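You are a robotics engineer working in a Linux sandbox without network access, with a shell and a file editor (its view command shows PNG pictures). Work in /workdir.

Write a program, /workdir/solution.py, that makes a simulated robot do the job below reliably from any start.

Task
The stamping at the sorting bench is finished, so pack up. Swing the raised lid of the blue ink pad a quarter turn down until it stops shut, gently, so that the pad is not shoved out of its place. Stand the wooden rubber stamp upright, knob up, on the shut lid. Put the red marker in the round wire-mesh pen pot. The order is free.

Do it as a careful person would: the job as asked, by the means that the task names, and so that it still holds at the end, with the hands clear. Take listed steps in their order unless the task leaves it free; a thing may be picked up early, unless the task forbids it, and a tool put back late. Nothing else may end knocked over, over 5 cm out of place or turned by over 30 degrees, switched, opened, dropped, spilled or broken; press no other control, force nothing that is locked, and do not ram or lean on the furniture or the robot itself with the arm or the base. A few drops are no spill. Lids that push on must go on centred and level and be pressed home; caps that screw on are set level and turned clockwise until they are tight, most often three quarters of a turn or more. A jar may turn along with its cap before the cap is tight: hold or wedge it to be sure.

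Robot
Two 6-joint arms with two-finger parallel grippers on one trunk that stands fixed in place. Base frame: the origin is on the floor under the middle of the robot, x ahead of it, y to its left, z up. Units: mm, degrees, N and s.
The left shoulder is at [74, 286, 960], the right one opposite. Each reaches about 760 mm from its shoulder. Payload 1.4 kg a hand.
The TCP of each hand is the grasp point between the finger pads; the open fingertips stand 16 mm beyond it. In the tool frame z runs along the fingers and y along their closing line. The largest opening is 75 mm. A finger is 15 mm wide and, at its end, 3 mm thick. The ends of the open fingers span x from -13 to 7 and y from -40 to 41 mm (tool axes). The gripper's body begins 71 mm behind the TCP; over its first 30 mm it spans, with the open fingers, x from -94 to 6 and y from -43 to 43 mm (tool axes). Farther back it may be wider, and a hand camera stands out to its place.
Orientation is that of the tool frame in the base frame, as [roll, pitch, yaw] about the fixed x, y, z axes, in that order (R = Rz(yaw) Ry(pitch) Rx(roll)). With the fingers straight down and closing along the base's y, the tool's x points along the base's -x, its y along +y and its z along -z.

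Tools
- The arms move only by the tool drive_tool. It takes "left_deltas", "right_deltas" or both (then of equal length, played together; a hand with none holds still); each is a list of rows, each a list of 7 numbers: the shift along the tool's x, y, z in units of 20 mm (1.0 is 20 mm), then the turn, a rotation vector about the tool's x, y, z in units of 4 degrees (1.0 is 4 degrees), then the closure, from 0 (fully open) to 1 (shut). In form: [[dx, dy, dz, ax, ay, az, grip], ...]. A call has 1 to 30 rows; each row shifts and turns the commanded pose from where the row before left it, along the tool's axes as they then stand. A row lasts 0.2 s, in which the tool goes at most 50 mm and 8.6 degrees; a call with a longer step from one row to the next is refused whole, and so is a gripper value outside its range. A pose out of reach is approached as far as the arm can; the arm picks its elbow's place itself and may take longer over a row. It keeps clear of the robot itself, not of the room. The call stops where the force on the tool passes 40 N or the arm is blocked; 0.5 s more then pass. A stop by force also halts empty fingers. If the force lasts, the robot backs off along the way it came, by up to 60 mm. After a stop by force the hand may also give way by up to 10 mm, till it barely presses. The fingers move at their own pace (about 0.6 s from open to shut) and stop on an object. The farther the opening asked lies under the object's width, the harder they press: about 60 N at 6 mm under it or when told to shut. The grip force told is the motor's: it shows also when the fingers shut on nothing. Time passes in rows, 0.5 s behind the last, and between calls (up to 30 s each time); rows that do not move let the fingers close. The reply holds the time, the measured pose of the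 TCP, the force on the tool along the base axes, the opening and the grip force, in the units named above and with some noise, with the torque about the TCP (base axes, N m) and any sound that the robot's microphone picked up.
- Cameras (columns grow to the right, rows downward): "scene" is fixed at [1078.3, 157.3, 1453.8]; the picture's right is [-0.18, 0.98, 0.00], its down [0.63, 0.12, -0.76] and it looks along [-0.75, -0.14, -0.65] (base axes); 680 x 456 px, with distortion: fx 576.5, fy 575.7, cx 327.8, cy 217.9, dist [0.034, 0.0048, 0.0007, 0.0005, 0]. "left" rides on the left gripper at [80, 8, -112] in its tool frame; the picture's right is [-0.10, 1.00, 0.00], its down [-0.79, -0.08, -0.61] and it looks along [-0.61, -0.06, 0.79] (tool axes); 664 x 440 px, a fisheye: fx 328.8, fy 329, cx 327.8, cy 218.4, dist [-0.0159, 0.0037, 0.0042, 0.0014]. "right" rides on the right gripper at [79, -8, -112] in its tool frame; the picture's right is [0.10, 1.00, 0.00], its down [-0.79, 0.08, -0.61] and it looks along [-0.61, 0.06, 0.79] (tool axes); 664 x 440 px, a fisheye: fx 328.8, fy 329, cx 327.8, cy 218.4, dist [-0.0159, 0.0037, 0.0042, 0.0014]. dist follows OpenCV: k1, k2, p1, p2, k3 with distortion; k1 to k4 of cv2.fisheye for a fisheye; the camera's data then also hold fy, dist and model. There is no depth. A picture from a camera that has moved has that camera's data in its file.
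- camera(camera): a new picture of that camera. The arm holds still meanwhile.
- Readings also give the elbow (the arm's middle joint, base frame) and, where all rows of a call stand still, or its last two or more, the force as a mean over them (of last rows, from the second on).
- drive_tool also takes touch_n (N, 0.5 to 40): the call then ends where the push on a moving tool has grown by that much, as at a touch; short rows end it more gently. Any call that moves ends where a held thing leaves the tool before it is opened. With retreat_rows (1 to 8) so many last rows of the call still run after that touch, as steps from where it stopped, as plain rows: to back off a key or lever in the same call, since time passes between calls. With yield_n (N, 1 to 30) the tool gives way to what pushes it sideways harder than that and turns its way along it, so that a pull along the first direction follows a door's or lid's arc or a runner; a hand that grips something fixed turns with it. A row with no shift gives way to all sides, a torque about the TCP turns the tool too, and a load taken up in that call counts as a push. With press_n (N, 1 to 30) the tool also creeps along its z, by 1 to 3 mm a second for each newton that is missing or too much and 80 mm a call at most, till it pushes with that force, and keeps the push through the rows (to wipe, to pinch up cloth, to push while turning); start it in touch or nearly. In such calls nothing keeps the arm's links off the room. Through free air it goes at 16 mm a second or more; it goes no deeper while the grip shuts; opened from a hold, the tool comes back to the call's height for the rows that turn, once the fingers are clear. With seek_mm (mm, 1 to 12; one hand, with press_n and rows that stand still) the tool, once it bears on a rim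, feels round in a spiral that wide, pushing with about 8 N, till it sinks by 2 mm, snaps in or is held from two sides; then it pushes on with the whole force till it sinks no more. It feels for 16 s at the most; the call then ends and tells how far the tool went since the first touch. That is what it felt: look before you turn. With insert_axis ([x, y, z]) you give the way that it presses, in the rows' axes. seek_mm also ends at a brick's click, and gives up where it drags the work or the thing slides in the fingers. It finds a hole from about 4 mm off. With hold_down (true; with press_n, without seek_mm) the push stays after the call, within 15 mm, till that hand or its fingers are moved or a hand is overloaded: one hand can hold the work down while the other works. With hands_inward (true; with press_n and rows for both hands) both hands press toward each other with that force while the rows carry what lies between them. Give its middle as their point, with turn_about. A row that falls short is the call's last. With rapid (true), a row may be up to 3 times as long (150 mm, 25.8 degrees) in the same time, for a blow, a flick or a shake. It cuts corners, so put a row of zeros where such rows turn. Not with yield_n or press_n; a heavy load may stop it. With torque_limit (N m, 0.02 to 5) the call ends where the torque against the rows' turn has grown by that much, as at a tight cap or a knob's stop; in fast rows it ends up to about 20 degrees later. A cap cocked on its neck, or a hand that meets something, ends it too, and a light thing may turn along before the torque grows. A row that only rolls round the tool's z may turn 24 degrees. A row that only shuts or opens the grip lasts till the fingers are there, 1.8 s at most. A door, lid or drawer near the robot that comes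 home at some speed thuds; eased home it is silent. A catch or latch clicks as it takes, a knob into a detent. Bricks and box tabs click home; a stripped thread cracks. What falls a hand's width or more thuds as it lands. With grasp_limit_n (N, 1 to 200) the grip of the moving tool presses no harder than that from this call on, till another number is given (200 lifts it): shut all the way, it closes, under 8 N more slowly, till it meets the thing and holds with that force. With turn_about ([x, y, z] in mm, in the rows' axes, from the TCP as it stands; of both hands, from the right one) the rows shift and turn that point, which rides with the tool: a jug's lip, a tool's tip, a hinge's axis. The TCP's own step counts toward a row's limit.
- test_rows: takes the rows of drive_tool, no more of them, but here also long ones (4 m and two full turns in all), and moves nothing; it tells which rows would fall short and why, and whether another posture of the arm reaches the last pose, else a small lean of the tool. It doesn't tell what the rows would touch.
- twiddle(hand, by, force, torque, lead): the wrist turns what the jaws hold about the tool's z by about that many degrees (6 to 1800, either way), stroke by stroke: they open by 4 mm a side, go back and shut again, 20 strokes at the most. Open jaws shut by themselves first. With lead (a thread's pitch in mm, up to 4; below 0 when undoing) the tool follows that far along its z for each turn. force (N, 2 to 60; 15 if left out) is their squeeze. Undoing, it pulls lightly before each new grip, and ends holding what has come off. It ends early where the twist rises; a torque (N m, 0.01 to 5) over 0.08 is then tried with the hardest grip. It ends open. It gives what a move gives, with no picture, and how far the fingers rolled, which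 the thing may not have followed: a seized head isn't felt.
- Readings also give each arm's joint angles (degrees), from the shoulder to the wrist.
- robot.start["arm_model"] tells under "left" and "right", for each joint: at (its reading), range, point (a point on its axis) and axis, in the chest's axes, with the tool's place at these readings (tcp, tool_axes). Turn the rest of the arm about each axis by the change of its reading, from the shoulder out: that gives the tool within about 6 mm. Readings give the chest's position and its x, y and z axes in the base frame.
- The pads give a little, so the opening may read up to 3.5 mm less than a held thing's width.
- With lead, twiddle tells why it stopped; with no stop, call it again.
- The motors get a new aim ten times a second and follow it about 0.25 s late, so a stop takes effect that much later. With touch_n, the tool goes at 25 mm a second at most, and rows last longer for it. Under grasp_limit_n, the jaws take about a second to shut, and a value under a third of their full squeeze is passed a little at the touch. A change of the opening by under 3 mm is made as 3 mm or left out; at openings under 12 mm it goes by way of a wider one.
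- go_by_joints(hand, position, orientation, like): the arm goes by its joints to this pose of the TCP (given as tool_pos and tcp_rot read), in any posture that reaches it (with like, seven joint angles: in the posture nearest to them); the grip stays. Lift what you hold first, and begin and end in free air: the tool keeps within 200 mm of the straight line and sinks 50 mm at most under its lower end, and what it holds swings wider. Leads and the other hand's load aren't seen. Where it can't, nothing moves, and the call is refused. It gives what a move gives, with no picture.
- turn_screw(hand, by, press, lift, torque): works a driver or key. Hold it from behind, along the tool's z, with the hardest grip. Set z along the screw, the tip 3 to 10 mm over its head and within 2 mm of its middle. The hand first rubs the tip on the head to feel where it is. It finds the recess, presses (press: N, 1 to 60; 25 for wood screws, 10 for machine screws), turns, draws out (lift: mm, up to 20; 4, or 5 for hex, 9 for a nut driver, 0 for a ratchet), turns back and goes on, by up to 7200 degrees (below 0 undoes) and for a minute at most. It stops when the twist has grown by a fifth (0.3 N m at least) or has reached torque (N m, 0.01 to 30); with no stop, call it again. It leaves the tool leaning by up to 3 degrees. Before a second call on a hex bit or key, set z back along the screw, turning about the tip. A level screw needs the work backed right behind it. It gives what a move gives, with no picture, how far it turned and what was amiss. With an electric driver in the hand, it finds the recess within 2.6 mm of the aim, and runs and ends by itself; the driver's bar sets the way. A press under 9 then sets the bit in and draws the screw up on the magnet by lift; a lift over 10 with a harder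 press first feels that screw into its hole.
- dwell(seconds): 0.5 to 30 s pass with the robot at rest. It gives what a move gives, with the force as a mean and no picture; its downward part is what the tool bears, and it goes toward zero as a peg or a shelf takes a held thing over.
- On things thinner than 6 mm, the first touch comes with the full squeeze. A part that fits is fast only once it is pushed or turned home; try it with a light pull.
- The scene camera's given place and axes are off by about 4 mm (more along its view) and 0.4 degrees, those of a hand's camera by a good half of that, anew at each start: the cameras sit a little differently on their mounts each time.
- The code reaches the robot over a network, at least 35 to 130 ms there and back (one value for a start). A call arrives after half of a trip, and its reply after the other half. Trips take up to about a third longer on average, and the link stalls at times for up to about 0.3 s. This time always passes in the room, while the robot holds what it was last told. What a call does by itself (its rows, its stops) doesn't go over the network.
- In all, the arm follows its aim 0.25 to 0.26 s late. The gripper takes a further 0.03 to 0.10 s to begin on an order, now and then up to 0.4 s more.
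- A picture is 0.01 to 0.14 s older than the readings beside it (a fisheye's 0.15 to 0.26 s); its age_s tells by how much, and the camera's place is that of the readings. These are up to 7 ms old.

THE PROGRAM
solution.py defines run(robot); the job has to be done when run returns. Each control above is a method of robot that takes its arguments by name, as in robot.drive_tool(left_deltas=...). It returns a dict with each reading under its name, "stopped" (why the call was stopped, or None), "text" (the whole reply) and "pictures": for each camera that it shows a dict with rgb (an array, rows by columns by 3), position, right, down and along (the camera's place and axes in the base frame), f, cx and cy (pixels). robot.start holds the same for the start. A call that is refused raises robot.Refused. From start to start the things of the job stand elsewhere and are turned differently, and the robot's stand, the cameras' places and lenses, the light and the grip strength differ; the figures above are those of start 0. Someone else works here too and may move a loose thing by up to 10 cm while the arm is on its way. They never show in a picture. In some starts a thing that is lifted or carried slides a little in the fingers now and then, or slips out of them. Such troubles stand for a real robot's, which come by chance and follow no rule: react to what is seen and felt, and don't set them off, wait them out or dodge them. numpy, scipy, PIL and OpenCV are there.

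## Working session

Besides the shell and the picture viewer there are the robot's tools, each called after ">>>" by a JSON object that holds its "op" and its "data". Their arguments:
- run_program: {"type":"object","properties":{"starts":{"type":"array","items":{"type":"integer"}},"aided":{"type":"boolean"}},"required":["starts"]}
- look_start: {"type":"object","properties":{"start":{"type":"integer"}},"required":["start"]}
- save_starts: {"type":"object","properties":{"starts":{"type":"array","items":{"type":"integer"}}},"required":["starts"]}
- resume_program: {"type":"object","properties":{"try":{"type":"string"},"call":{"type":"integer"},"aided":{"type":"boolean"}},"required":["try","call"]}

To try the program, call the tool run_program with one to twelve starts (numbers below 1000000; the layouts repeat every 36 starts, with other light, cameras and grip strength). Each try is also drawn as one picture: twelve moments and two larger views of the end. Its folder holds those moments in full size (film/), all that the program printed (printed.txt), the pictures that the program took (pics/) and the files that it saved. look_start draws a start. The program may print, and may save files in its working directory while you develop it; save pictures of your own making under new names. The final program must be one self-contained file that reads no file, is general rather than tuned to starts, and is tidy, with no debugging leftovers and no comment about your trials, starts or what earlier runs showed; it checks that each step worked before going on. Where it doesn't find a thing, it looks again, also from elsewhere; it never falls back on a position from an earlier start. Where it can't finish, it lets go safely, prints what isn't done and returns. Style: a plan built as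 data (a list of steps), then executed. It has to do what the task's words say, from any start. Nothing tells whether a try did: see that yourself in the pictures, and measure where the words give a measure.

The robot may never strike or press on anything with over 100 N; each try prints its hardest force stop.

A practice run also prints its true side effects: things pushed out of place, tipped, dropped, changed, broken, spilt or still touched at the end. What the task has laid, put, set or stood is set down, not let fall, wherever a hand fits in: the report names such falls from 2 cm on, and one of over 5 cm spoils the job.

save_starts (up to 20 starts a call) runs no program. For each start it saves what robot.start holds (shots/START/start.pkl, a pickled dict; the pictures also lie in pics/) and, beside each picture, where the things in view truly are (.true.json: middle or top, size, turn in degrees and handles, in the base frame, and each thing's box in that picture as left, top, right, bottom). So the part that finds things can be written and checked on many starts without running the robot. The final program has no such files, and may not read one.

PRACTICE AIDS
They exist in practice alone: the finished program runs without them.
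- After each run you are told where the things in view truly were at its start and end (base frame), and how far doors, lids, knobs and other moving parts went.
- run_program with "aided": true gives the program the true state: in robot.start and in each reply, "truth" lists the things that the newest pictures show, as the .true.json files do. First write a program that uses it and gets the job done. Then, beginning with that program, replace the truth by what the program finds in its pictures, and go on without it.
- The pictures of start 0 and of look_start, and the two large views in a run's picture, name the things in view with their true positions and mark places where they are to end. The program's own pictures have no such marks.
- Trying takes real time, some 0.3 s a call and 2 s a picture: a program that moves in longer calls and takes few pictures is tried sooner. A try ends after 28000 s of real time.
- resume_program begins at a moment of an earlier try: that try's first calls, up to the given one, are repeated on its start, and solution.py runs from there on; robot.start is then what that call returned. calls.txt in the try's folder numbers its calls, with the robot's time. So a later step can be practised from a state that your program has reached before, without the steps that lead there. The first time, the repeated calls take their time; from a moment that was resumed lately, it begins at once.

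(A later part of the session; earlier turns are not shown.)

>>> {"op": "run_program", "data": {"starts": [10,11,12,13], "aided": true}}

```text
start 10: the program ran to its end; ended at 307 s after 151 calls; force stops 0; side effects: none; picture: runs/010_start10/film.png
truly, at the start (base frame, mm): ink pad lid middle [557.0, -147.0, 764.0], turned to 85.0 degrees (shut 0.0, open 180.0); rubber stamp middle [438.0, -238.0, 759.0], turned -116.0 degrees; ink pad middle [596.0, -149.0, 726.0], turned 86.0 degrees; red marker middle [614.0, -45.0, 727.0], turned -90.0 degrees; pen pot middle [471.0, 187.0, 769.0], turned 58.0 degrees
truly, at the end (base frame, mm): ink pad lid middle [595.0, -150.0, 733.0], turned to -0.0 degrees (shut 0.0, open 180.0); rubber stamp middle [438.0, -238.0, 759.0], turned -116.0 degrees; ink pad middle [595.0, -150.0, 726.0], turned 86.0 degrees; red marker middle [448.0, 184.0, 808.0], turned 121.0 degrees; pen pot middle [471.0, 187.0, 769.0], turned 58.0 degrees
truly, parts that move: ink pad lid turns from 0 (shut) to 180 (open) degrees: 85 at the start, -0 to 85 on the way, -0 at the end; large catalogue cover turns from 0 (shut) to 178 (open) degrees: -0 at the start, -0 to -0 on the way, -0 at the end
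#21 t60 setback: the ink pad is not as it was thought to be
#31 t81 setback: the ink pad has been moved
#34 t90 setback: the lid is not shut
#37 t98 setback: there is no free way to reach the lid
#39 t104 setback: the lid is not shut
#42 t114 setback: there is no free way to reach the lid
#44 t122 setback: the lid is not shut
#45 t122 setback: there is no free way to reach the lid
#47 t127 setback: the lid is not shut
#48 t127 setback: there is no free way to reach the lid
#50 t133 setback: the lid is not shut
#72 t165 setback: the red marker is not where it was
#79 t183 setback: the marker is not in the pot
#145 t290 setback: the lid is not shut
#145 t290 setback: the stamp is not standing on the lid
#146 t290 setback: the lid is not shut
#146 t290 setback: the stamp is not standing on the lid
#147 t290 setback: the lid is not shut
#147 t290 setback: the stamp is not standing on the lid
#148 t290 setback: the lid is not shut
#148 t290 setback: the stamp is not standing on the lid
#149 t290 setback: the lid is not shut
#149 t290 setback: the stamp is not standing on the lid
#150 t290 setback: the lid is not shut
#150 t290 setback: the stamp is not standing on the lid
#151 t307 Not done: shut the lid of the ink pad; stand the stamp on the shut lid.

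start 11: the program ran to its end; ended at 237 s after 126 calls; force stops 0; side effects: none; picture: runs/010_start11/film.png
truly, at the start (base frame, mm): ink pad lid middle [472.0, -87.0, 764.0], turned to 85.0 degrees (shut 0.0, open 180.0); rubber stamp middle [451.0, -308.0, 759.0], turned 70.0 degrees; ink pad middle [494.0, -119.0, 726.0], turned 34.0 degrees; red marker middle [565.0, 55.0, 727.0], turned -90.0 degrees; pen pot middle [415.0, 285.0, 769.0], turned -61.0 degrees
truly, at the end (base frame, mm): ink pad lid middle [494.0, -119.0, 733.0], turned to -0.0 degrees (shut 0.0, open 180.0); rubber stamp middle [494.0, -118.0, 775.0], turned 34.0 degrees; ink pad middle [494.0, -119.0, 726.0], turned 34.0 degrees; red marker middle [405.0, 299.0, 802.0], turned -32.0 degrees; pen pot middle [415.0, 285.0, 769.0], turned -61.0 degrees; marker cap middle [424.0, 268.0, 746.0], turned -32.0 degrees
truly, parts that move: ink pad lid turns from 0 (shut) to 180 (open) degrees: 85 at the start, -0 to 85 on the way, -0 at the end
#126 t237 All done.

start 12: the program ran to its end; ended at 347 s after 207 calls; force stops 0; side effects: none; picture: runs/010_start12/film.png
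truly, at the start (base frame, mm): ink pad lid middle [595.0, -142.0, 764.0], turned to 85.0 degrees (shut 0.0, open 180.0); rubber stamp middle [469.0, -380.0, 759.0], turned -21.0 degrees; ink pad middle [607.0, -105.0, 726.0], turned 161.0 degrees; red marker middle [565.0, 5.0, 727.0], turned -90.0 degrees; pen pot middle [434.0, 108.0, 769.0], turned 10.0 degrees
truly, at the end (base frame, mm): ink pad lid middle [610.0, -104.0, 733.0], turned to -0.0 degrees (shut 0.0, open 180.0); rubber stamp middle [615.0, -104.0, 775.0], turned 162.0 degrees; ink pad middle [610.0, -104.0, 726.0], turned 161.0 degrees; red marker middle [440.0, 125.0, 803.0], turned -169.0 degrees; pen pot middle [434.0, 108.0, 769.0], turned 10.0 degrees
truly, parts that move: ink pad lid turns from 0 (shut) to 180 (open) degrees: 85 at the start, -0 to 85 on the way, -0 at the end; large catalogue cover turns from 0 (shut) to 178 (open) degrees: -0 at the start, -0 to -0 on the way, -0 at the end
#42 t92 setback: the left arm stopped short: the red marker slipped out
#45 t98 setback: the marker is not in the pot
#138 t236 setback: the right arm stopped short: it lags far behind
#164 t273 setback: the rubber stamp is not where it was
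#207 t347 All done.

start 13: the program ran to its end; ended at 315 s after 137 calls; force stops 0; side effects: none; picture: runs/010_start13/film.png
truly, at the start (base frame, mm): ink pad lid middle [202.0, -490.0, 764.0], turned to 85.0 degrees (shut 0.0, open 180.0); rubber stamp middle [139.0, -519.0, 759.0], turned -116.0 degrees; ink pad middle [223.0, -457.0, 726.0], turned 147.0 degrees; red marker middle [403.0, -325.0, 727.0], turned -135.0 degrees; pen pot middle [467.0, -70.0, 769.0], turned 7.0 degrees; marker cap middle [450.0, -372.0, 727.0], turned -135.0 degrees; oblong clear tub middle [523.0, -536.0, 754.0], turned -137.0 degrees
truly, at the end (base frame, mm): ink pad lid middle [207.0, -397.0, 733.0], turned to -0.0 degrees (shut 0.0, open 180.0); rubber stamp middle [139.0, -519.0, 759.0], turned -116.0 degrees; ink pad middle [207.0, -397.0, 726.0], turned 145.0 degrees; red marker middle [467.0, -88.0, 803.0], turned 73.0 degrees; pen pot middle [467.0, -70.0, 769.0], turned 7.0 degrees; oblong transfer offcut middle [335.0, -727.0, 725.0], its own corners [[342.0, -698.0, 724.0], [307.0, -736.0, 724.0], [327.0, -755.0, 724.0], [363.0, -717.0, 724.0]], 100% lying open; cut-out transfer middle [363.0, -731.0, 725.0], its own corners [[361.0, -695.0, 724.0], [327.0, -730.0, 726.0], [376.0, -753.0, 724.0], [385.0, -744.0, 724.0]], 100% lying open; oblong clear tub middle [523.0, -536.0, 754.0], turned -137.0 degrees
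truly, parts that move: ink pad lid turns from 0 (shut) to 180 (open) degrees: 85 at the start, -0 to 85 on the way, -0 at the end; large catalogue cover turns from 0 (shut) to 178 (open) degrees: -0 at the start, -0 to -0 on the way, -0 at the end
#107 t211 setback: the rubber stamp is not as it was thought to be
#107 t211 setback: the stamp is not standing on the lid
#110 t219 setback: the rubber stamp is not where it was
#114 t229 setback: the ink pad is not where it was
#133 t301 setback: the lid is not shut
#133 t301 setback: the stamp is not standing on the lid
#134 t301 setback: the lid is not shut
#134 t301 setback: the stamp is not standing on the lid
#135 t301 setback: the lid is not shut
#135 t301 setback: the stamp is not standing on the lid
#136 t301 setback: the lid is not shut
#136 t301 setback: the stamp is not standing on the lid
#137 t315 Not done: stand the stamp on the shut lid.
```

```bash
cd /workdir && ls && wc -l src/*.py && cat src/a_head.py src/b_shapes.py
```

```text
build.sh
dev.py
devlog.py
exp1.py
exp2.py
exp3.py
f_job_old.py
kin0.py
lib.py
mk.sh
pics
runs
sheet.py
shots
show.py
solution.py
src
src_v1
start0
t2.py
t3.py
t4.py
t5.py
t6.py
t7.py
t_ease.py
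t_false.py
t_fing.py
t_fp.py
t_hand.py
t_held.py
t_low.py
t_os.py
t_plan.py
t_plan2.py
t_plan3.py
t_scene.py
v
   92 src/a_head.py
  175 src/b_shapes.py
  257 src/c_view.py
  221 src/d_arm.py
  220 src/e_plan.py
  351 src/f_job.py
 1316 total
"""Pack up the stamping bench: shut the ink pad, stand the stamp on it, put the marker in the pen pot.

Units are mm and degrees, in the robot's base frame unless a name says otherwise.
"""
from collections import namedtuple
from itertools import combinations_with_replacement, product

import cv2
import numpy as np
from scipy.spatial import ConvexHull
from scipy.spatial.transform import Rotation

BENCH_Z = 720.0
X, Y, Z = np.eye(3)


# ---------------------------------------------------------------- geometry

def unit(v):
    v = np.asarray(v, float)
    return v / np.maximum(np.linalg.norm(v, axis=-1, keepdims=True), 1e-9)


def turn(axis, degrees):
    """Rotation matrix (or a stack of them, for an array of angles) about an axis."""
    x, y, z = unit(axis)
    cross, angle = np.array([[0, -z, y], [z, 0, -x], [-y, x, 0]]), np.radians(degrees)[..., None, None]
    return np.eye(3) + np.sin(angle) * cross + (1 - np.cos(angle)) * (cross @ cross)


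def turn_vector(matrix):
    return Rotation.from_matrix(matrix).as_rotvec(degrees=True)


def turn_onto(a, b):
    """The least rotation that takes direction a to direction b."""
    return Rotation.align_vectors([b], [a])[0].as_matrix()


def ramp(value, low, high):
    return np.clip((value - low) / (high - low), 0, 1)


def spaced(low, high, step):
    """Middles of the equal pieces, about a step long, of an interval."""
    count = max(1, round((high - low) / step))
    return low + (np.arange(count) + 0.5) * (high - low) / count


class Pose:
    """A place and a rotation matrix whose columns are the local axes; or arrays of both."""

    def __init__(self, at, axes=np.eye(3)):
        at, axes = np.asarray(at, float), np.asarray(axes, float)
        shape = np.broadcast_shapes(at.shape[:-1], axes.shape[:-2])
        self.at, self.axes = np.broadcast_to(at, (*shape, 3)), np.broadcast_to(axes, (*shape, 3, 3))

    @staticmethod
    def stack(poses):
        return Pose(np.stack([pose.at for pose in poses]), np.stack([pose.axes for pose in poses]))

    def __getitem__(self, index):
        return Pose(self.at[index], self.axes[index])

    def __matmul__(self, other):
        return Pose((self.axes @ other.at[..., None])[..., 0] + self.at, self.axes @ other.axes)

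    def outer(self, points):
        """Local points (one, or a list) in the outer frame."""
        points = np.asarray(points, float)
        return points @ np.swapaxes(self.axes, -1, -2) + (self.at if points.ndim == 1 else self.at[..., None, :])

    def inner(self, points):
        """Outer points in the frame of a single pose."""
        return (np.asarray(points, float) - self.at) @ self.axes

    def inverse(self):
        return Pose(-(self.at[..., None, :] @ self.axes)[..., 0, :], np.swapaxes(self.axes, -1, -2))

    def shifted(self, by):
        return Pose(self.at + by, self.axes)

    def backed(self, distance):
        return self.shifted(-distance * self.axes[..., 2])

    def toward(self, other, shares):
        """Poses so many shares of the straight way to another."""
        turns = Rotation.from_rotvec(np.outer(shares, turn_vector(other.axes @ self.axes.T)), degrees=True)
        return Pose(self.at + np.outer(shares, other.at - self.at), turns.as_matrix() @ self.axes)


ORIGIN = Pose(np.zeros(3))


# ---------------------------------------------------------------- what the things look like

EDGE_BINS = 12
WOOD, RED, WHITE, GREY, TIN, CLOTH = range(EDGE_BINS, EDGE_BINS + 6)

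# Outline points with their tangents, and points that should show a colour, in the thing's own frame.
Template = namedtuple("Template", "points tangents spots colours")


class Box:
    def __init__(self, low, high, pose=ORIGIN):
        self.low, self.high, self.pose = np.array(low, float), np.array(high, float), pose

    def outline(self, eye, step):
        points, tangents = [], []
        for axis, corner in product(range(3), product(*zip(self.low, self.high))):
            if corner[axis] == self.low[axis] and self.high[axis] - self.low[axis] > 10:
                line = np.outer(spaced(0, self.high[axis] - self.low[axis], step), np.eye(3)[axis]) + corner
                points.append(self.pose.outer(line))
                tangents.append(np.tile(self.pose.axes[:, axis], (len(line), 1)))
        return np.vstack(points), np.vstack(tangents)

    def covers(self, eye, points, beyond):
        """Whether the sight line to each point (with beyond: also past it) runs through the box."""
        start = self.pose.inner(eye)
        ray = self.pose.inner(points) - start + 1e-9
        a, b = (self.low + 0.5 - start) / ray, (self.high - 0.5 - start) / ray
        enter, leave = np.minimum(a, b).max(1), np.maximum(a, b).min(1)
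        return (enter < leave) & (beyond | (enter < 1))

    def distance(self, points):
        local = self.pose.inner(points)
        return np.linalg.norm(local - np.clip(local, self.low, self.high), axis=-1)


class Ball:
    def __init__(self, middle, radius):
        self.middle, self.radius = np.array(middle, float), radius

    def outline(self, eye, step):
        sight = unit(self.middle - eye)
        spokes = turn(sight, spaced(0, 360, np.degrees(step / self.radius))) @ unit(np.cross(sight, [0.6, 0.7, 0.1]))
        return self.middle + self.radius * spokes, np.cross(sight, spokes)

    def covers(self, eye, points, beyond):
        ray = unit(points - eye)
        depth = ray @ (self.middle - eye)
        near = np.linalg.norm(eye + depth[:, None] * ray - self.middle, axis=1) < self.radius - 0.5
        return near & (beyond | (depth < np.linalg.norm(points - eye, axis=1)))

    def distance(self, points):
        return np.linalg.norm(points - self.middle, axis=-1) - self.radius


class Post:
    """An upright cylinder."""

    def __init__(self, foot, radius, height):
        self.foot, self.radius, self.height = np.array(foot, float), radius, height

    def distance(self, points):
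        x, y, z = np.moveaxis(points - self.foot, -1, 0)
        return np.hypot(np.maximum(np.hypot(x, y) - self.radius, 0), z - np.clip(z, 0, self.height))


def seen_outline(solids, eye, step, silhouette):
    points, tangents = map(np.vstack, zip(*(solid.outline(eye, step) for solid in solids)))
    hidden = np.any([solid.covers(eye, points, silhouette) for solid in solids], axis=0)
    return points[~hidden], tangents[~hidden]


def ring(radius, height, step):
    spokes = turn(Z, spaced(0, 360, np.degrees(step / radius))) @ X
    return radius * spokes + height * Z, np.cross(Z, spokes)


def painted(*groups):
    spots = np.vstack([np.reshape(points, (-1, 3)) for _, points in groups]).astype(float)
    return spots, np.concatenate([np.full(np.size(points) // 3, colour) for colour, points in groups])


class Pad:
    """The ink pad: origin under its middle, x along the hinge, the hinge at +y."""
    name = "ink pad"
    HALF_LENGTH, HALF_WIDTH, HINGE_Z, TOP = 55.0, 36.0, 8.0, 15.0
    rest, key_spot, key_colour, span = ORIGIN, 8 * Z, TIN, 66.0

    def __init__(self, lid_angle):
        self.lid_angle, self.yaws = lid_angle, np.arange(0, 360 if lid_angle else 180, 7.5)
        self.fair = 0.47 if lid_angle else 0.57
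        a, b = self.HALF_LENGTH, self.HALF_WIDTH
        self.lid = Pose(np.array([0, b, self.HINGE_Z]), turn(X, -lid_angle))
        self.solids = [Box([-a, -b, 0], [a, b, self.TOP])] if not lid_angle else [
            Box([-a, -b, 5], [a, b, 7]),
            Box([5.5 - a, 4.5 - b, 8.8], [a - 5.5, b - 4.5, 10]),
            Box([0.5 - a, 0.5 - 2 * b, 0], [a - 0.5, -1, 7.5], self.lid)]

    def template(self, eye, step):
        face = np.array(list(product([-38, 0, 38], [-20, 20], [10])))
        lid = self.lid.outer(face - [0, self.HALF_WIDTH, 6])
        around = [*product([-35, 35], [-50, 50], [0]), (-69, 0, 0), (69, 0, 0)]
        return Template(*seen_outline(self.solids, eye, 2 * step, False), *painted((TIN, face), (TIN, lid), (CLOTH, around)))


class Stamp:
    """The stamp: origin under its foot, z up to the knob, x along the block."""
    name = "rubber stamp"
    KNOB, KNOB_RADIUS = 60.5 * Z, 16.3
    key_spot, key_colour, span = 20 * Z, WOOD, 45.0
    solids = [Box([-30, -15, 3], [30, 15, 16]), Ball(KNOB, KNOB_RADIUS), Ball(47 * Z, 11), Ball(36 * Z, 7), Ball(25 * Z, 8)]
    balls = np.array([[0, 0, 60.5, 17], [0, 0, 36, 12], *product([-22, 0, 22], [-7, 7], [10], [10])], float)

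    def __init__(self, rest, fair):
        self.rest, self.fair, self.upright = rest, fair, rest.axes[2, 2] > 0.99
        self.yaws = np.arange(0, 180 if self.upright else 360, 15.0)

    def template(self, eye, step):
        points, tangents = seen_outline(self.solids, eye, step, True)
        middles = np.where(points[:, 2:] > 30, self.KNOB, 12 * Z)
        away = np.cross(tangents, unit(points - eye))
        around = points + 6 * unit(away * np.sum(away * (points - middles), axis=1, keepdims=True))
        around = around[points[:, 2] < 22]
        wood = [*product([-22, 22], [-8, 8], [16]), *product([-8, 8], [-8, 8], [61]), (0, 0, 40), (0, 0, 20)]
        return Template(points, tangents, *painted((WOOD, wood), (CLOTH, around[::max(1, len(around) // 6)])))


class Marker:
    """The marker: origin at the white end, z along it to the cap's end."""
    name = "red marker"
    LENGTH, RADIUS, BARREL = 164.5, 7.0, (20.0, 118.5)
    rest = Pose(np.array([-LENGTH / 2, 0, RADIUS]), turn(Y, 90))
    key_spot, key_colour, span, yaws, fair = LENGTH / 2 * Z, RED, LENGTH / 2, np.arange(0, 360, 5.0), 0.38
    solids = [Post((0, 0, 0), RADIUS + 1, LENGTH)]
    balls = np.array([[0, 0, z, 8] for z in np.linspace(7, LENGTH - 7, 12)])

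    def template(self, eye, step):
        side = unit(np.cross(Z, eye))
        front = np.cross(side, Z) * self.RADIUS

        def along(low, high, offsets, gap):
            return np.array([z * Z + offset * side for z in spaced(low, high, gap) for offset in offsets])

        sides = along(2, self.LENGTH - 2, (-self.RADIUS, self.RADIUS), 3 * step)
        bands = [z * Z + front + offset * side for z in self.BARREL for offset in (-2, 2)]
        ends = [z * Z + front * np.sign((eye[2] - z) * (1 if z else -1)) * -0.8 for z in (0, self.LENGTH)]
        tangents = [Z] * len(sides) + [side] * (len(bands) + len(ends))
        return Template(np.vstack([sides, bands, ends]), np.array(tangents), *painted(
            (WHITE, along(2, 14, (-2, 2), 6) + front), (RED, along(*self.BARREL, (-4, 4), 17) + 0.8 * front),
            (GREY, along(122, self.LENGTH, (-3, 3), 14) + 0.9 * front), (CLOTH, along(0, self.LENGTH, (-14, 14), 55))))


class Pot:
    """The pen pot: origin under its middle."""
    name = "pen pot"
    RADIUS, HEIGHT = 40.0, 98.0
    rest, key_spot, key_colour, span, yaws, fair = ORIGIN, 2 * Z, GREY, RADIUS, np.zeros(1), 0.32

    def __init__(self, *contents):
        self.solids = [Post((0, 0, 0), self.RADIUS + 1, self.HEIGHT), *contents]

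    def template(self, eye, step):
        rim, rim_tangents = ring(self.RADIUS - 1.5, self.HEIGHT - 2, 2 * step)
        across = 2.4 * unit(np.cross(rim_tangents, rim - eye))
        foot, foot_tangents = ring(self.RADIUS, 1.5, step)
        foot[foot @ eye < self.RADIUS ** 2, 2] = 8
        return Template(np.vstack([rim + across, rim - across, foot]), np.vstack([rim_tangents, rim_tangents, foot_tangents]),
                        *painted((GREY, rim[::max(1, len(rim) // 10)]), (GREY, ring(30, 2, 20)[0]), (CLOTH, ring(52, 0, 32)[0])))


OPEN_PAD, SHUT_PAD, MARKER = Pad(85.0), Pad(0.0), Marker()
POT, FULL_POT = Pot(), Pot(Post(Pot.HEIGHT * Z, 68, 70))
STAMP, STAMP_ON_LID = Stamp(ORIGIN, 0.36), Stamp(Pose(Pad.TOP * Z), 0.36)
STAMP_ON_SIDE, STAMP_ON_END = Stamp(Pose([0, 20, 16], turn(X, 90)), 0.39), Stamp(Pose([-20, 0, 35], turn(Y, 108.5)), 0.43)
```

```bash
cd /workdir && cat src/c_view.py
```

```text
# ---------------------------------------------------------------- finding things in a picture

class Sighting(namedtuple("Sighting", "shape pose score tilt sag", defaults=(1.0, np.eye(3), 0.0))):
    """Where a thing was seen and how well, and how much the hand that saw it was tilted and too low."""

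    @property
    def place(self):
        return self.pose.outer(self.shape.key_spot)

    def offset(self, other):
        """How far apart two sightings are; a turn counts as far as it moves the thing's ends."""
        yaw, period = turn_vector(self.pose.axes @ other.pose.axes.T)[2], 360 if self.shape.yaws[-1] > 180 else 180
        turned = abs((yaw + period / 2) % period - period / 2) * (len(self.shape.yaws) > 1)
        return np.linalg.norm(self.place - other.place) + np.radians(turned) * self.shape.span


def camera_pose(picture):
    axes = np.column_stack([picture["right"], picture["down"], picture["along"]])
    return Pose(picture["position"], Rotation.from_matrix(axes).as_matrix())


def colour_maps(rgb):
    r, g, b = cv2.split(cv2.GaussianBlur(rgb, (0, 0), 0.8))
    warm, light = (r - b) / (r + b + 10), (r + g + b) / 3
    redness = (r - g) / (r + g + 10)
    return [ramp(warm, 0.05, 0.15) * ramp(redness, -0.03, 0.01) * ramp(redness, 0.36, 0.26) * ramp(g - b, 0, 6) * ramp(r, 45, 75),
            ramp(redness, 0.08, 0.2) * ramp(warm, 0.03, 0.14) * ramp((g - b) / (r + 10), 0.2, 0.1),
            ramp(light, 60, 110) * ramp(abs(warm), 0.25, 0.15),
            ramp(abs(warm), 0.26, 0.14) * ramp(light, 150, 115) * ramp(redness, 0.2, 0.1),
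            ramp(-warm, -0.1, 0.03),
            ramp(-warm, 0.04, 0.14)]


def edge_maps(rgb, cloth):
    """For each direction, how much each pixel lies on a straight edge, measured against the cloth's own mottle."""
    smooth = cv2.GaussianBlur(np.sqrt(rgb + 10), (0, 0), 0.7)
    gx, gy = cv2.Scharr(smooth, -1, 1, 0), cv2.Scharr(smooth, -1, 0, 1)
    mottle = np.vstack([gx[cloth], gy[cloth]]) if cloth.sum() > 2000 else gx.reshape(-1, 3)
    size = np.linalg.norm(mottle, axis=1)
    mottle = mottle[size <= np.percentile(size, 85)]
    spread = mottle.T @ mottle / len(mottle)
    whiten = np.linalg.inv(np.linalg.cholesky(spread + (0.03 * np.trace(spread) + 1e-6) * np.eye(3))).astype(np.float32)
    gx, gy = gx @ whiten.T, gy @ whiten.T
    v, u = np.mgrid[-6:7, -6:7]
    maps = []
    for angle in np.arange(EDGE_BINS) * np.pi / EDGE_BINS:
        c, s = float(np.cos(angle)), float(np.sin(angle))
        line = np.exp(-(u * c + v * s) ** 2 / 18 - (v * c - u * s) ** 2 / 0.4).astype(np.float32)
        line /= line.sum()
        across = np.square(cv2.filter2D(gy * c - gx * s, -1, line)) @ np.ones(3, np.float32)
        along = cv2.filter2D(np.square(gx * c + gy * s) @ np.ones(3, np.float32), -1, line)
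        maps.append(across / (cv2.dilate(across, np.ones((3, 3))) + 2 * along + 6))
    return maps


class Lens:
    """A camera at a pose, and the parts of its picture in which it can't see the bench."""

    def __init__(self, picture, camera):
        self.picture, self.camera = picture, camera
        self.blind = np.ones(picture["rgb"].shape[:2], bool)
        self.blind[2:-2, 2:-2] = False
        if picture["model"] == "fisheye":
            v, u = np.indices(self.blind.shape)
            self.blind |= np.hypot(u - picture["cx"], v - picture["cy"]) > 1.04 * picture["f"]

    def project(self, points):
        p = self.picture
        x, y, z = np.moveaxis(self.camera.inner(points).astype(np.float32), -1, 0)
        k = [float(value) for value in p["dist"]]
        if p["model"] == "fisheye":
            radius = np.sqrt(x * x + y * y) + 1e-6
            angle = np.arctan2(radius, z)
            s = angle * angle
            scale = angle * (1 + s * (k[0] + s * (k[1] + s * (k[2] + s * k[3])))) / radius
            x, y = x * scale, y * scale
        else:
            z = np.maximum(z, 1)
            x, y = np.clip(x / z, -2, 2), np.clip(y / z, -2, 2)
            s = x * x + y * y
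            scale = 1 + s * (k[0] + s * (k[1] + s * k[4]))
            x, y = (x * scale + 2 * k[2] * x * y + k[3] * (s + 2 * x * x),
                    y * scale + 2 * k[3] * x * y + k[2] * (s + 2 * y * y))
        return p["cx"] + p["f"] * x, p["cy"] + p["fy"] * y

    def pixels(self, points):
        u, v = self.project(points)
        height, width = self.blind.shape
        return np.clip(v + 0.5, 0, height - 1).astype(int), np.clip(u + 0.5, 0, width - 1).astype(int)

    def pixels_per_mm(self, point):
        return self.picture["f"] / np.linalg.norm(point - self.camera.at)

    def sees(self, points):
        return ~self.blind[self.pixels(points)]

    def hull_mask(self, points):
        corners = cv2.convexHull(np.column_stack(self.project(points)).astype(np.int32))
        return cv2.fillConvexPoly(np.zeros(self.blind.shape, np.uint8), corners, 1) > 0

    def hide_hulls(self, hulls):
        for points in hulls:
            self.blind |= self.hull_mask(points)

    def hide_balls(self, balls):
        mask = np.zeros(self.blind.shape, np.uint8)
        for ball, u, v in zip(balls, *self.project(balls[:, :3])):
            if self.camera.inner(ball[:3])[2] > ball[3]:
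                cv2.circle(mask, (int(u), int(v)), int(ball[3] * self.pixels_per_mm(ball[:3])), 1, -1)
        self.blind |= mask > 0


class View(Lens):
    """A picture with the evidence for edges and colours in it."""
    UNSEEN, NO_EVIDENCE = np.array([0.2] * EDGE_BINS + [0.8] * 6), 0.2 * 0.8 ** 2

    def __init__(self, picture):
        super().__init__(picture, camera_pose(picture))
        self.tcp, self.likeliest = None, np.zeros(6)
        rgb = np.asarray(picture["rgb"], np.float32)
        colours = colour_maps(rgb)
        self.maps = np.stack(edge_maps(rgb, colours[-1] > 0.9) + colours)

    def mount(self, arm):
        """Put the camera where the hand is believed to be. Fits will lean back a little toward the plain reading."""
        self.camera, self.tcp = arm.pose @ arm.camera, arm.pose.at
        self.likeliest = 0.35 * np.array([0, 0, 0, *turn_vector(arm.tilt)[:2], -arm.sag])

    def evidence(self, reach):
        """The maps with each edge spread over so many pixels to either side, and neutral where the camera is blind."""
        maps, reach = self.maps.copy(), round(reach)
        maps[:, self.blind] = self.UNSEEN[:, None]
        for edges in maps[:EDGE_BINS * (reach > 0)]:
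            disc = cv2.getStructuringElement(cv2.MORPH_ELLIPSE, (2 * reach + 1,) * 2)
            edges[:] = cv2.GaussianBlur(cv2.dilate(edges, disc), (0, 0), reach / 2)
        return maps

    def share_seen(self, shape, pose):
        return self.sees(pose.outer(shape.template(pose.inner(self.camera.at), 6).points)).mean()

    def area(self, colour, outline):
        """About how many square millimetres of a colour show within an outline."""
        return self.maps[colour][self.hull_mask(outline) & ~self.blind].sum() / self.pixels_per_mm(outline.mean(0)) ** 2

    def scorer(self, shape, pose, step, maps):
        """A function that rates poses near this one: the mean edge evidence, scaled down where colours are amiss."""
        template = shape.template(pose.inner(self.camera.at), step)
        u0, v0 = self.project(pose.outer(template.points))
        u1, v1 = self.project(pose.outer(template.points + template.tangents))
        bins = np.rint(np.arctan2(v1 - v0, u1 - u0) * EDGE_BINS / np.pi).astype(int) % EDGE_BINS
        weights = np.hypot(u1 - u0, v1 - v0)
        points, layers = np.vstack([template.points, template.spots]), np.concatenate([bins, template.colours])

        def rate(poses):
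            values = maps[(layers, *self.pixels(poses.outer(points)))]
            return values[:, :len(bins)] @ weights / weights.sum() * values[:, len(bins):].mean(1) ** 2

        return rate

    def candidates(self, shape, middle, radius, count):
        """The best few distinct (x, y, yaw) on a coarse grid, for the thing at rest."""
        line = np.arange(-radius, radius + 1, 5.0)
        spots = np.stack(np.meshgrid(middle[0] + line, middle[1] + line, [BENCH_Z]), -1).reshape(-1, 3)
        key = self.pixels(spots + shape.rest.outer(shape.key_spot))
        coloured = cv2.dilate(self.maps[shape.key_colour] * ~self.blind, np.ones((5, 5)))[key] > 0.5
        distances = np.hypot(*(spots - middle)[:, :2].T)
        spots = spots[(coloured | (distances < 20)) & (distances <= radius) & within_reach(spots)]
        if not len(spots):
            return []
        scale = self.pixels_per_mm(np.median(spots, axis=0))
        maps = self.evidence(3 * scale)
        tiles = np.floor(spots[:, :2] * scale / (0.25 * self.picture["f"])) @ [1, 1000]
        scores = np.zeros((len(spots), len(shape.yaws)))
        for tile, (i, yaw) in product(np.unique(tiles), enumerate(shape.yaws)):
            poses = Pose(spots[tiles == tile], turn(Z, yaw)) @ shape.rest
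            scores[tiles == tile, i] = self.scorer(shape, Pose(poses.at.mean(0), poses.axes[0]), 12, maps)(poses)
        best = []
        while len(best) < count and scores.max() > 0.05:
            i, j = np.unravel_index(scores.argmax(), scores.shape)
            best.append((*spots[i, :2], shape.yaws[j]))
            alike = np.cos(np.radians(shape.yaws - shape.yaws[j])) > 0.9
            scores[np.ix_(np.linalg.norm(spots - spots[i], axis=1) < 11, alike)] = 0
        return best

    def fit(self, shape, poses_of, spread, doubt, reaches, likeliest=0.0):
        """Climb to the best parameters by the cross-entropy method; doubt is each one's prior deviation.
        The score is 0 for no evidence at all, and 1 for a fair match of the part that is in sight."""
        random = np.random.default_rng(0)
        mean, root = np.zeros(len(spread)), np.diag(spread)
        for maps in reaches:
            rate = self.scorer(shape, poses_of(mean[None])[0], 3.5, maps)
            for _ in range(6):
                tries = mean + random.normal(size=(90, len(mean))) @ root
                unlikely = 0.006 * np.square((tries - likeliest) / doubt).sum(1)
                elite = tries[np.argsort(rate(poses_of(tries)) - unlikely)[-14:]]
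                root = np.linalg.cholesky(0.5 * root.T @ root + 0.5 * (elite - mean).T @ (elite - mean) / len(elite)).T
                mean = elite.mean(0)
        poses = poses_of(mean[None])
        share = max(self.share_seen(shape, poses[0]), 0.65)
        return mean, float(rate(poses)[0] - self.NO_EVIDENCE) / (shape.fair - self.NO_EVIDENCE) / share

    def refine(self, shape, x, y, yaw, reaches):
        """Fit the thing at rest. A hand's camera is not quite where it is read, so its tilt and height are fitted too."""
        eye, pivot = self.camera.at, shape.rest.outer(shape.key_spot)[2] * Z
        tcp, loose = (eye, 0.05) if self.tcp is None else (self.tcp, 1.0)

        def frames(p):
            tilt = Rotation.from_rotvec(p[:, 3:5] @ [X, Y], degrees=True).as_matrix()
            up, sight = tilt[:, :, 2], np.array([x, y, BENCH_Z]) + pivot + p[:, :2] @ [X, Y] - eye
            depth = (up @ (tcp - eye) - (tcp[2] - BENCH_Z - pivot[2] - p[:, 5])) / np.sum(up * sight, axis=1)
            return tilt, Pose(eye + depth[:, None] * sight - tilt @ pivot, tilt @ turn(Z, yaw + p[:, 2])) @ shape.rest

        best, score = self.fit(shape, lambda p: frames(p)[1], [3, 3, 4, 2 * loose, 2 * loose, 3 * loose],
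                               [99, 99, 99, 3 * loose, 3 * loose, 5 * loose], reaches, self.likeliest)
        tilt, pose = (item[0] for item in frames(best[None]))
        return Sighting(shape, Pose(tcp + (pose.at - tcp) @ tilt - best[5] * Z, tilt.T @ pose.axes), score, tilt.T, best[5])

    def find(self, shape, middle, radius):
        """Sightings of the thing within a radius of a place, the best first."""
        candidates = self.candidates(shape, np.array(middle, float), radius, 6 if radius < 200 else 9)
        if not candidates:
            return []
        scale = self.pixels_per_mm(np.array([*candidates[0][:2], BENCH_Z]))
        reaches = [self.evidence(mm * scale) for mm in (2.5, 1.0, 0)]
        return sorted((self.refine(shape, *candidate, reaches) for candidate in candidates), key=lambda found: -found.score)

    def find_best(self, shapes, middle, radius):
        found = [sighting for shape in shapes for sighting in self.find(shape, middle, radius)]
        return max(found, key=lambda sighting: sighting.score, default=None)

    def find_again(self, old, shapes):
        """The best sighting near an earlier one, or None. It takes less to believe that the thing has stayed."""
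        found = [(new, new.offset(old) < 25) for shape in shapes for new in self.find(shape, old.place, 130)]
        found = [(new.score + 0.15 * stayed, new) for new, stayed in found if new.score > (0.65 if stayed else 1)]
        return max(found, key=lambda rated: rated[0], default=(0, None))[1]

    def find_held(self, shape, hand, grasped):
        """The pose in the hand of a thing that may have slid or swung between the fingers since it was grasped."""
        reaches = [self.evidence(reach) for reach in (9, 3, 0)]
        for maps in reaches:
            maps[CLOTH] = 1
        doubt = np.array([4, 2, 5, 2, 10, 2])

        def slid(p):
            return Pose(p[:, :3], Rotation.from_rotvec(p[:, 3:], degrees=True).as_matrix()) @ grasped

        unmoved = self.fit(shape, lambda p: hand @ slid(p), np.ones(6), np.full(6, 2), reaches[1:])[1]
        fits = [self.fit(shape, lambda p: hand @ slid(p), doubt * boldness, doubt, reaches) for boldness in (0.5, 1, 2)]
        score, best = max(((score - 0.04 * np.square(p / doubt).sum(), p) for p, score in fits), key=lambda fit: fit[0])
        return slid(best[None])[0] if score > max(unmoved + 0.25, 0.9) else grasped


def within_reach(points):
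    sideways = abs(points[..., 1]) - 300
    return (np.hypot(points[..., 0] - 60, sideways) < 760) & (points[..., 0] > -50)
```

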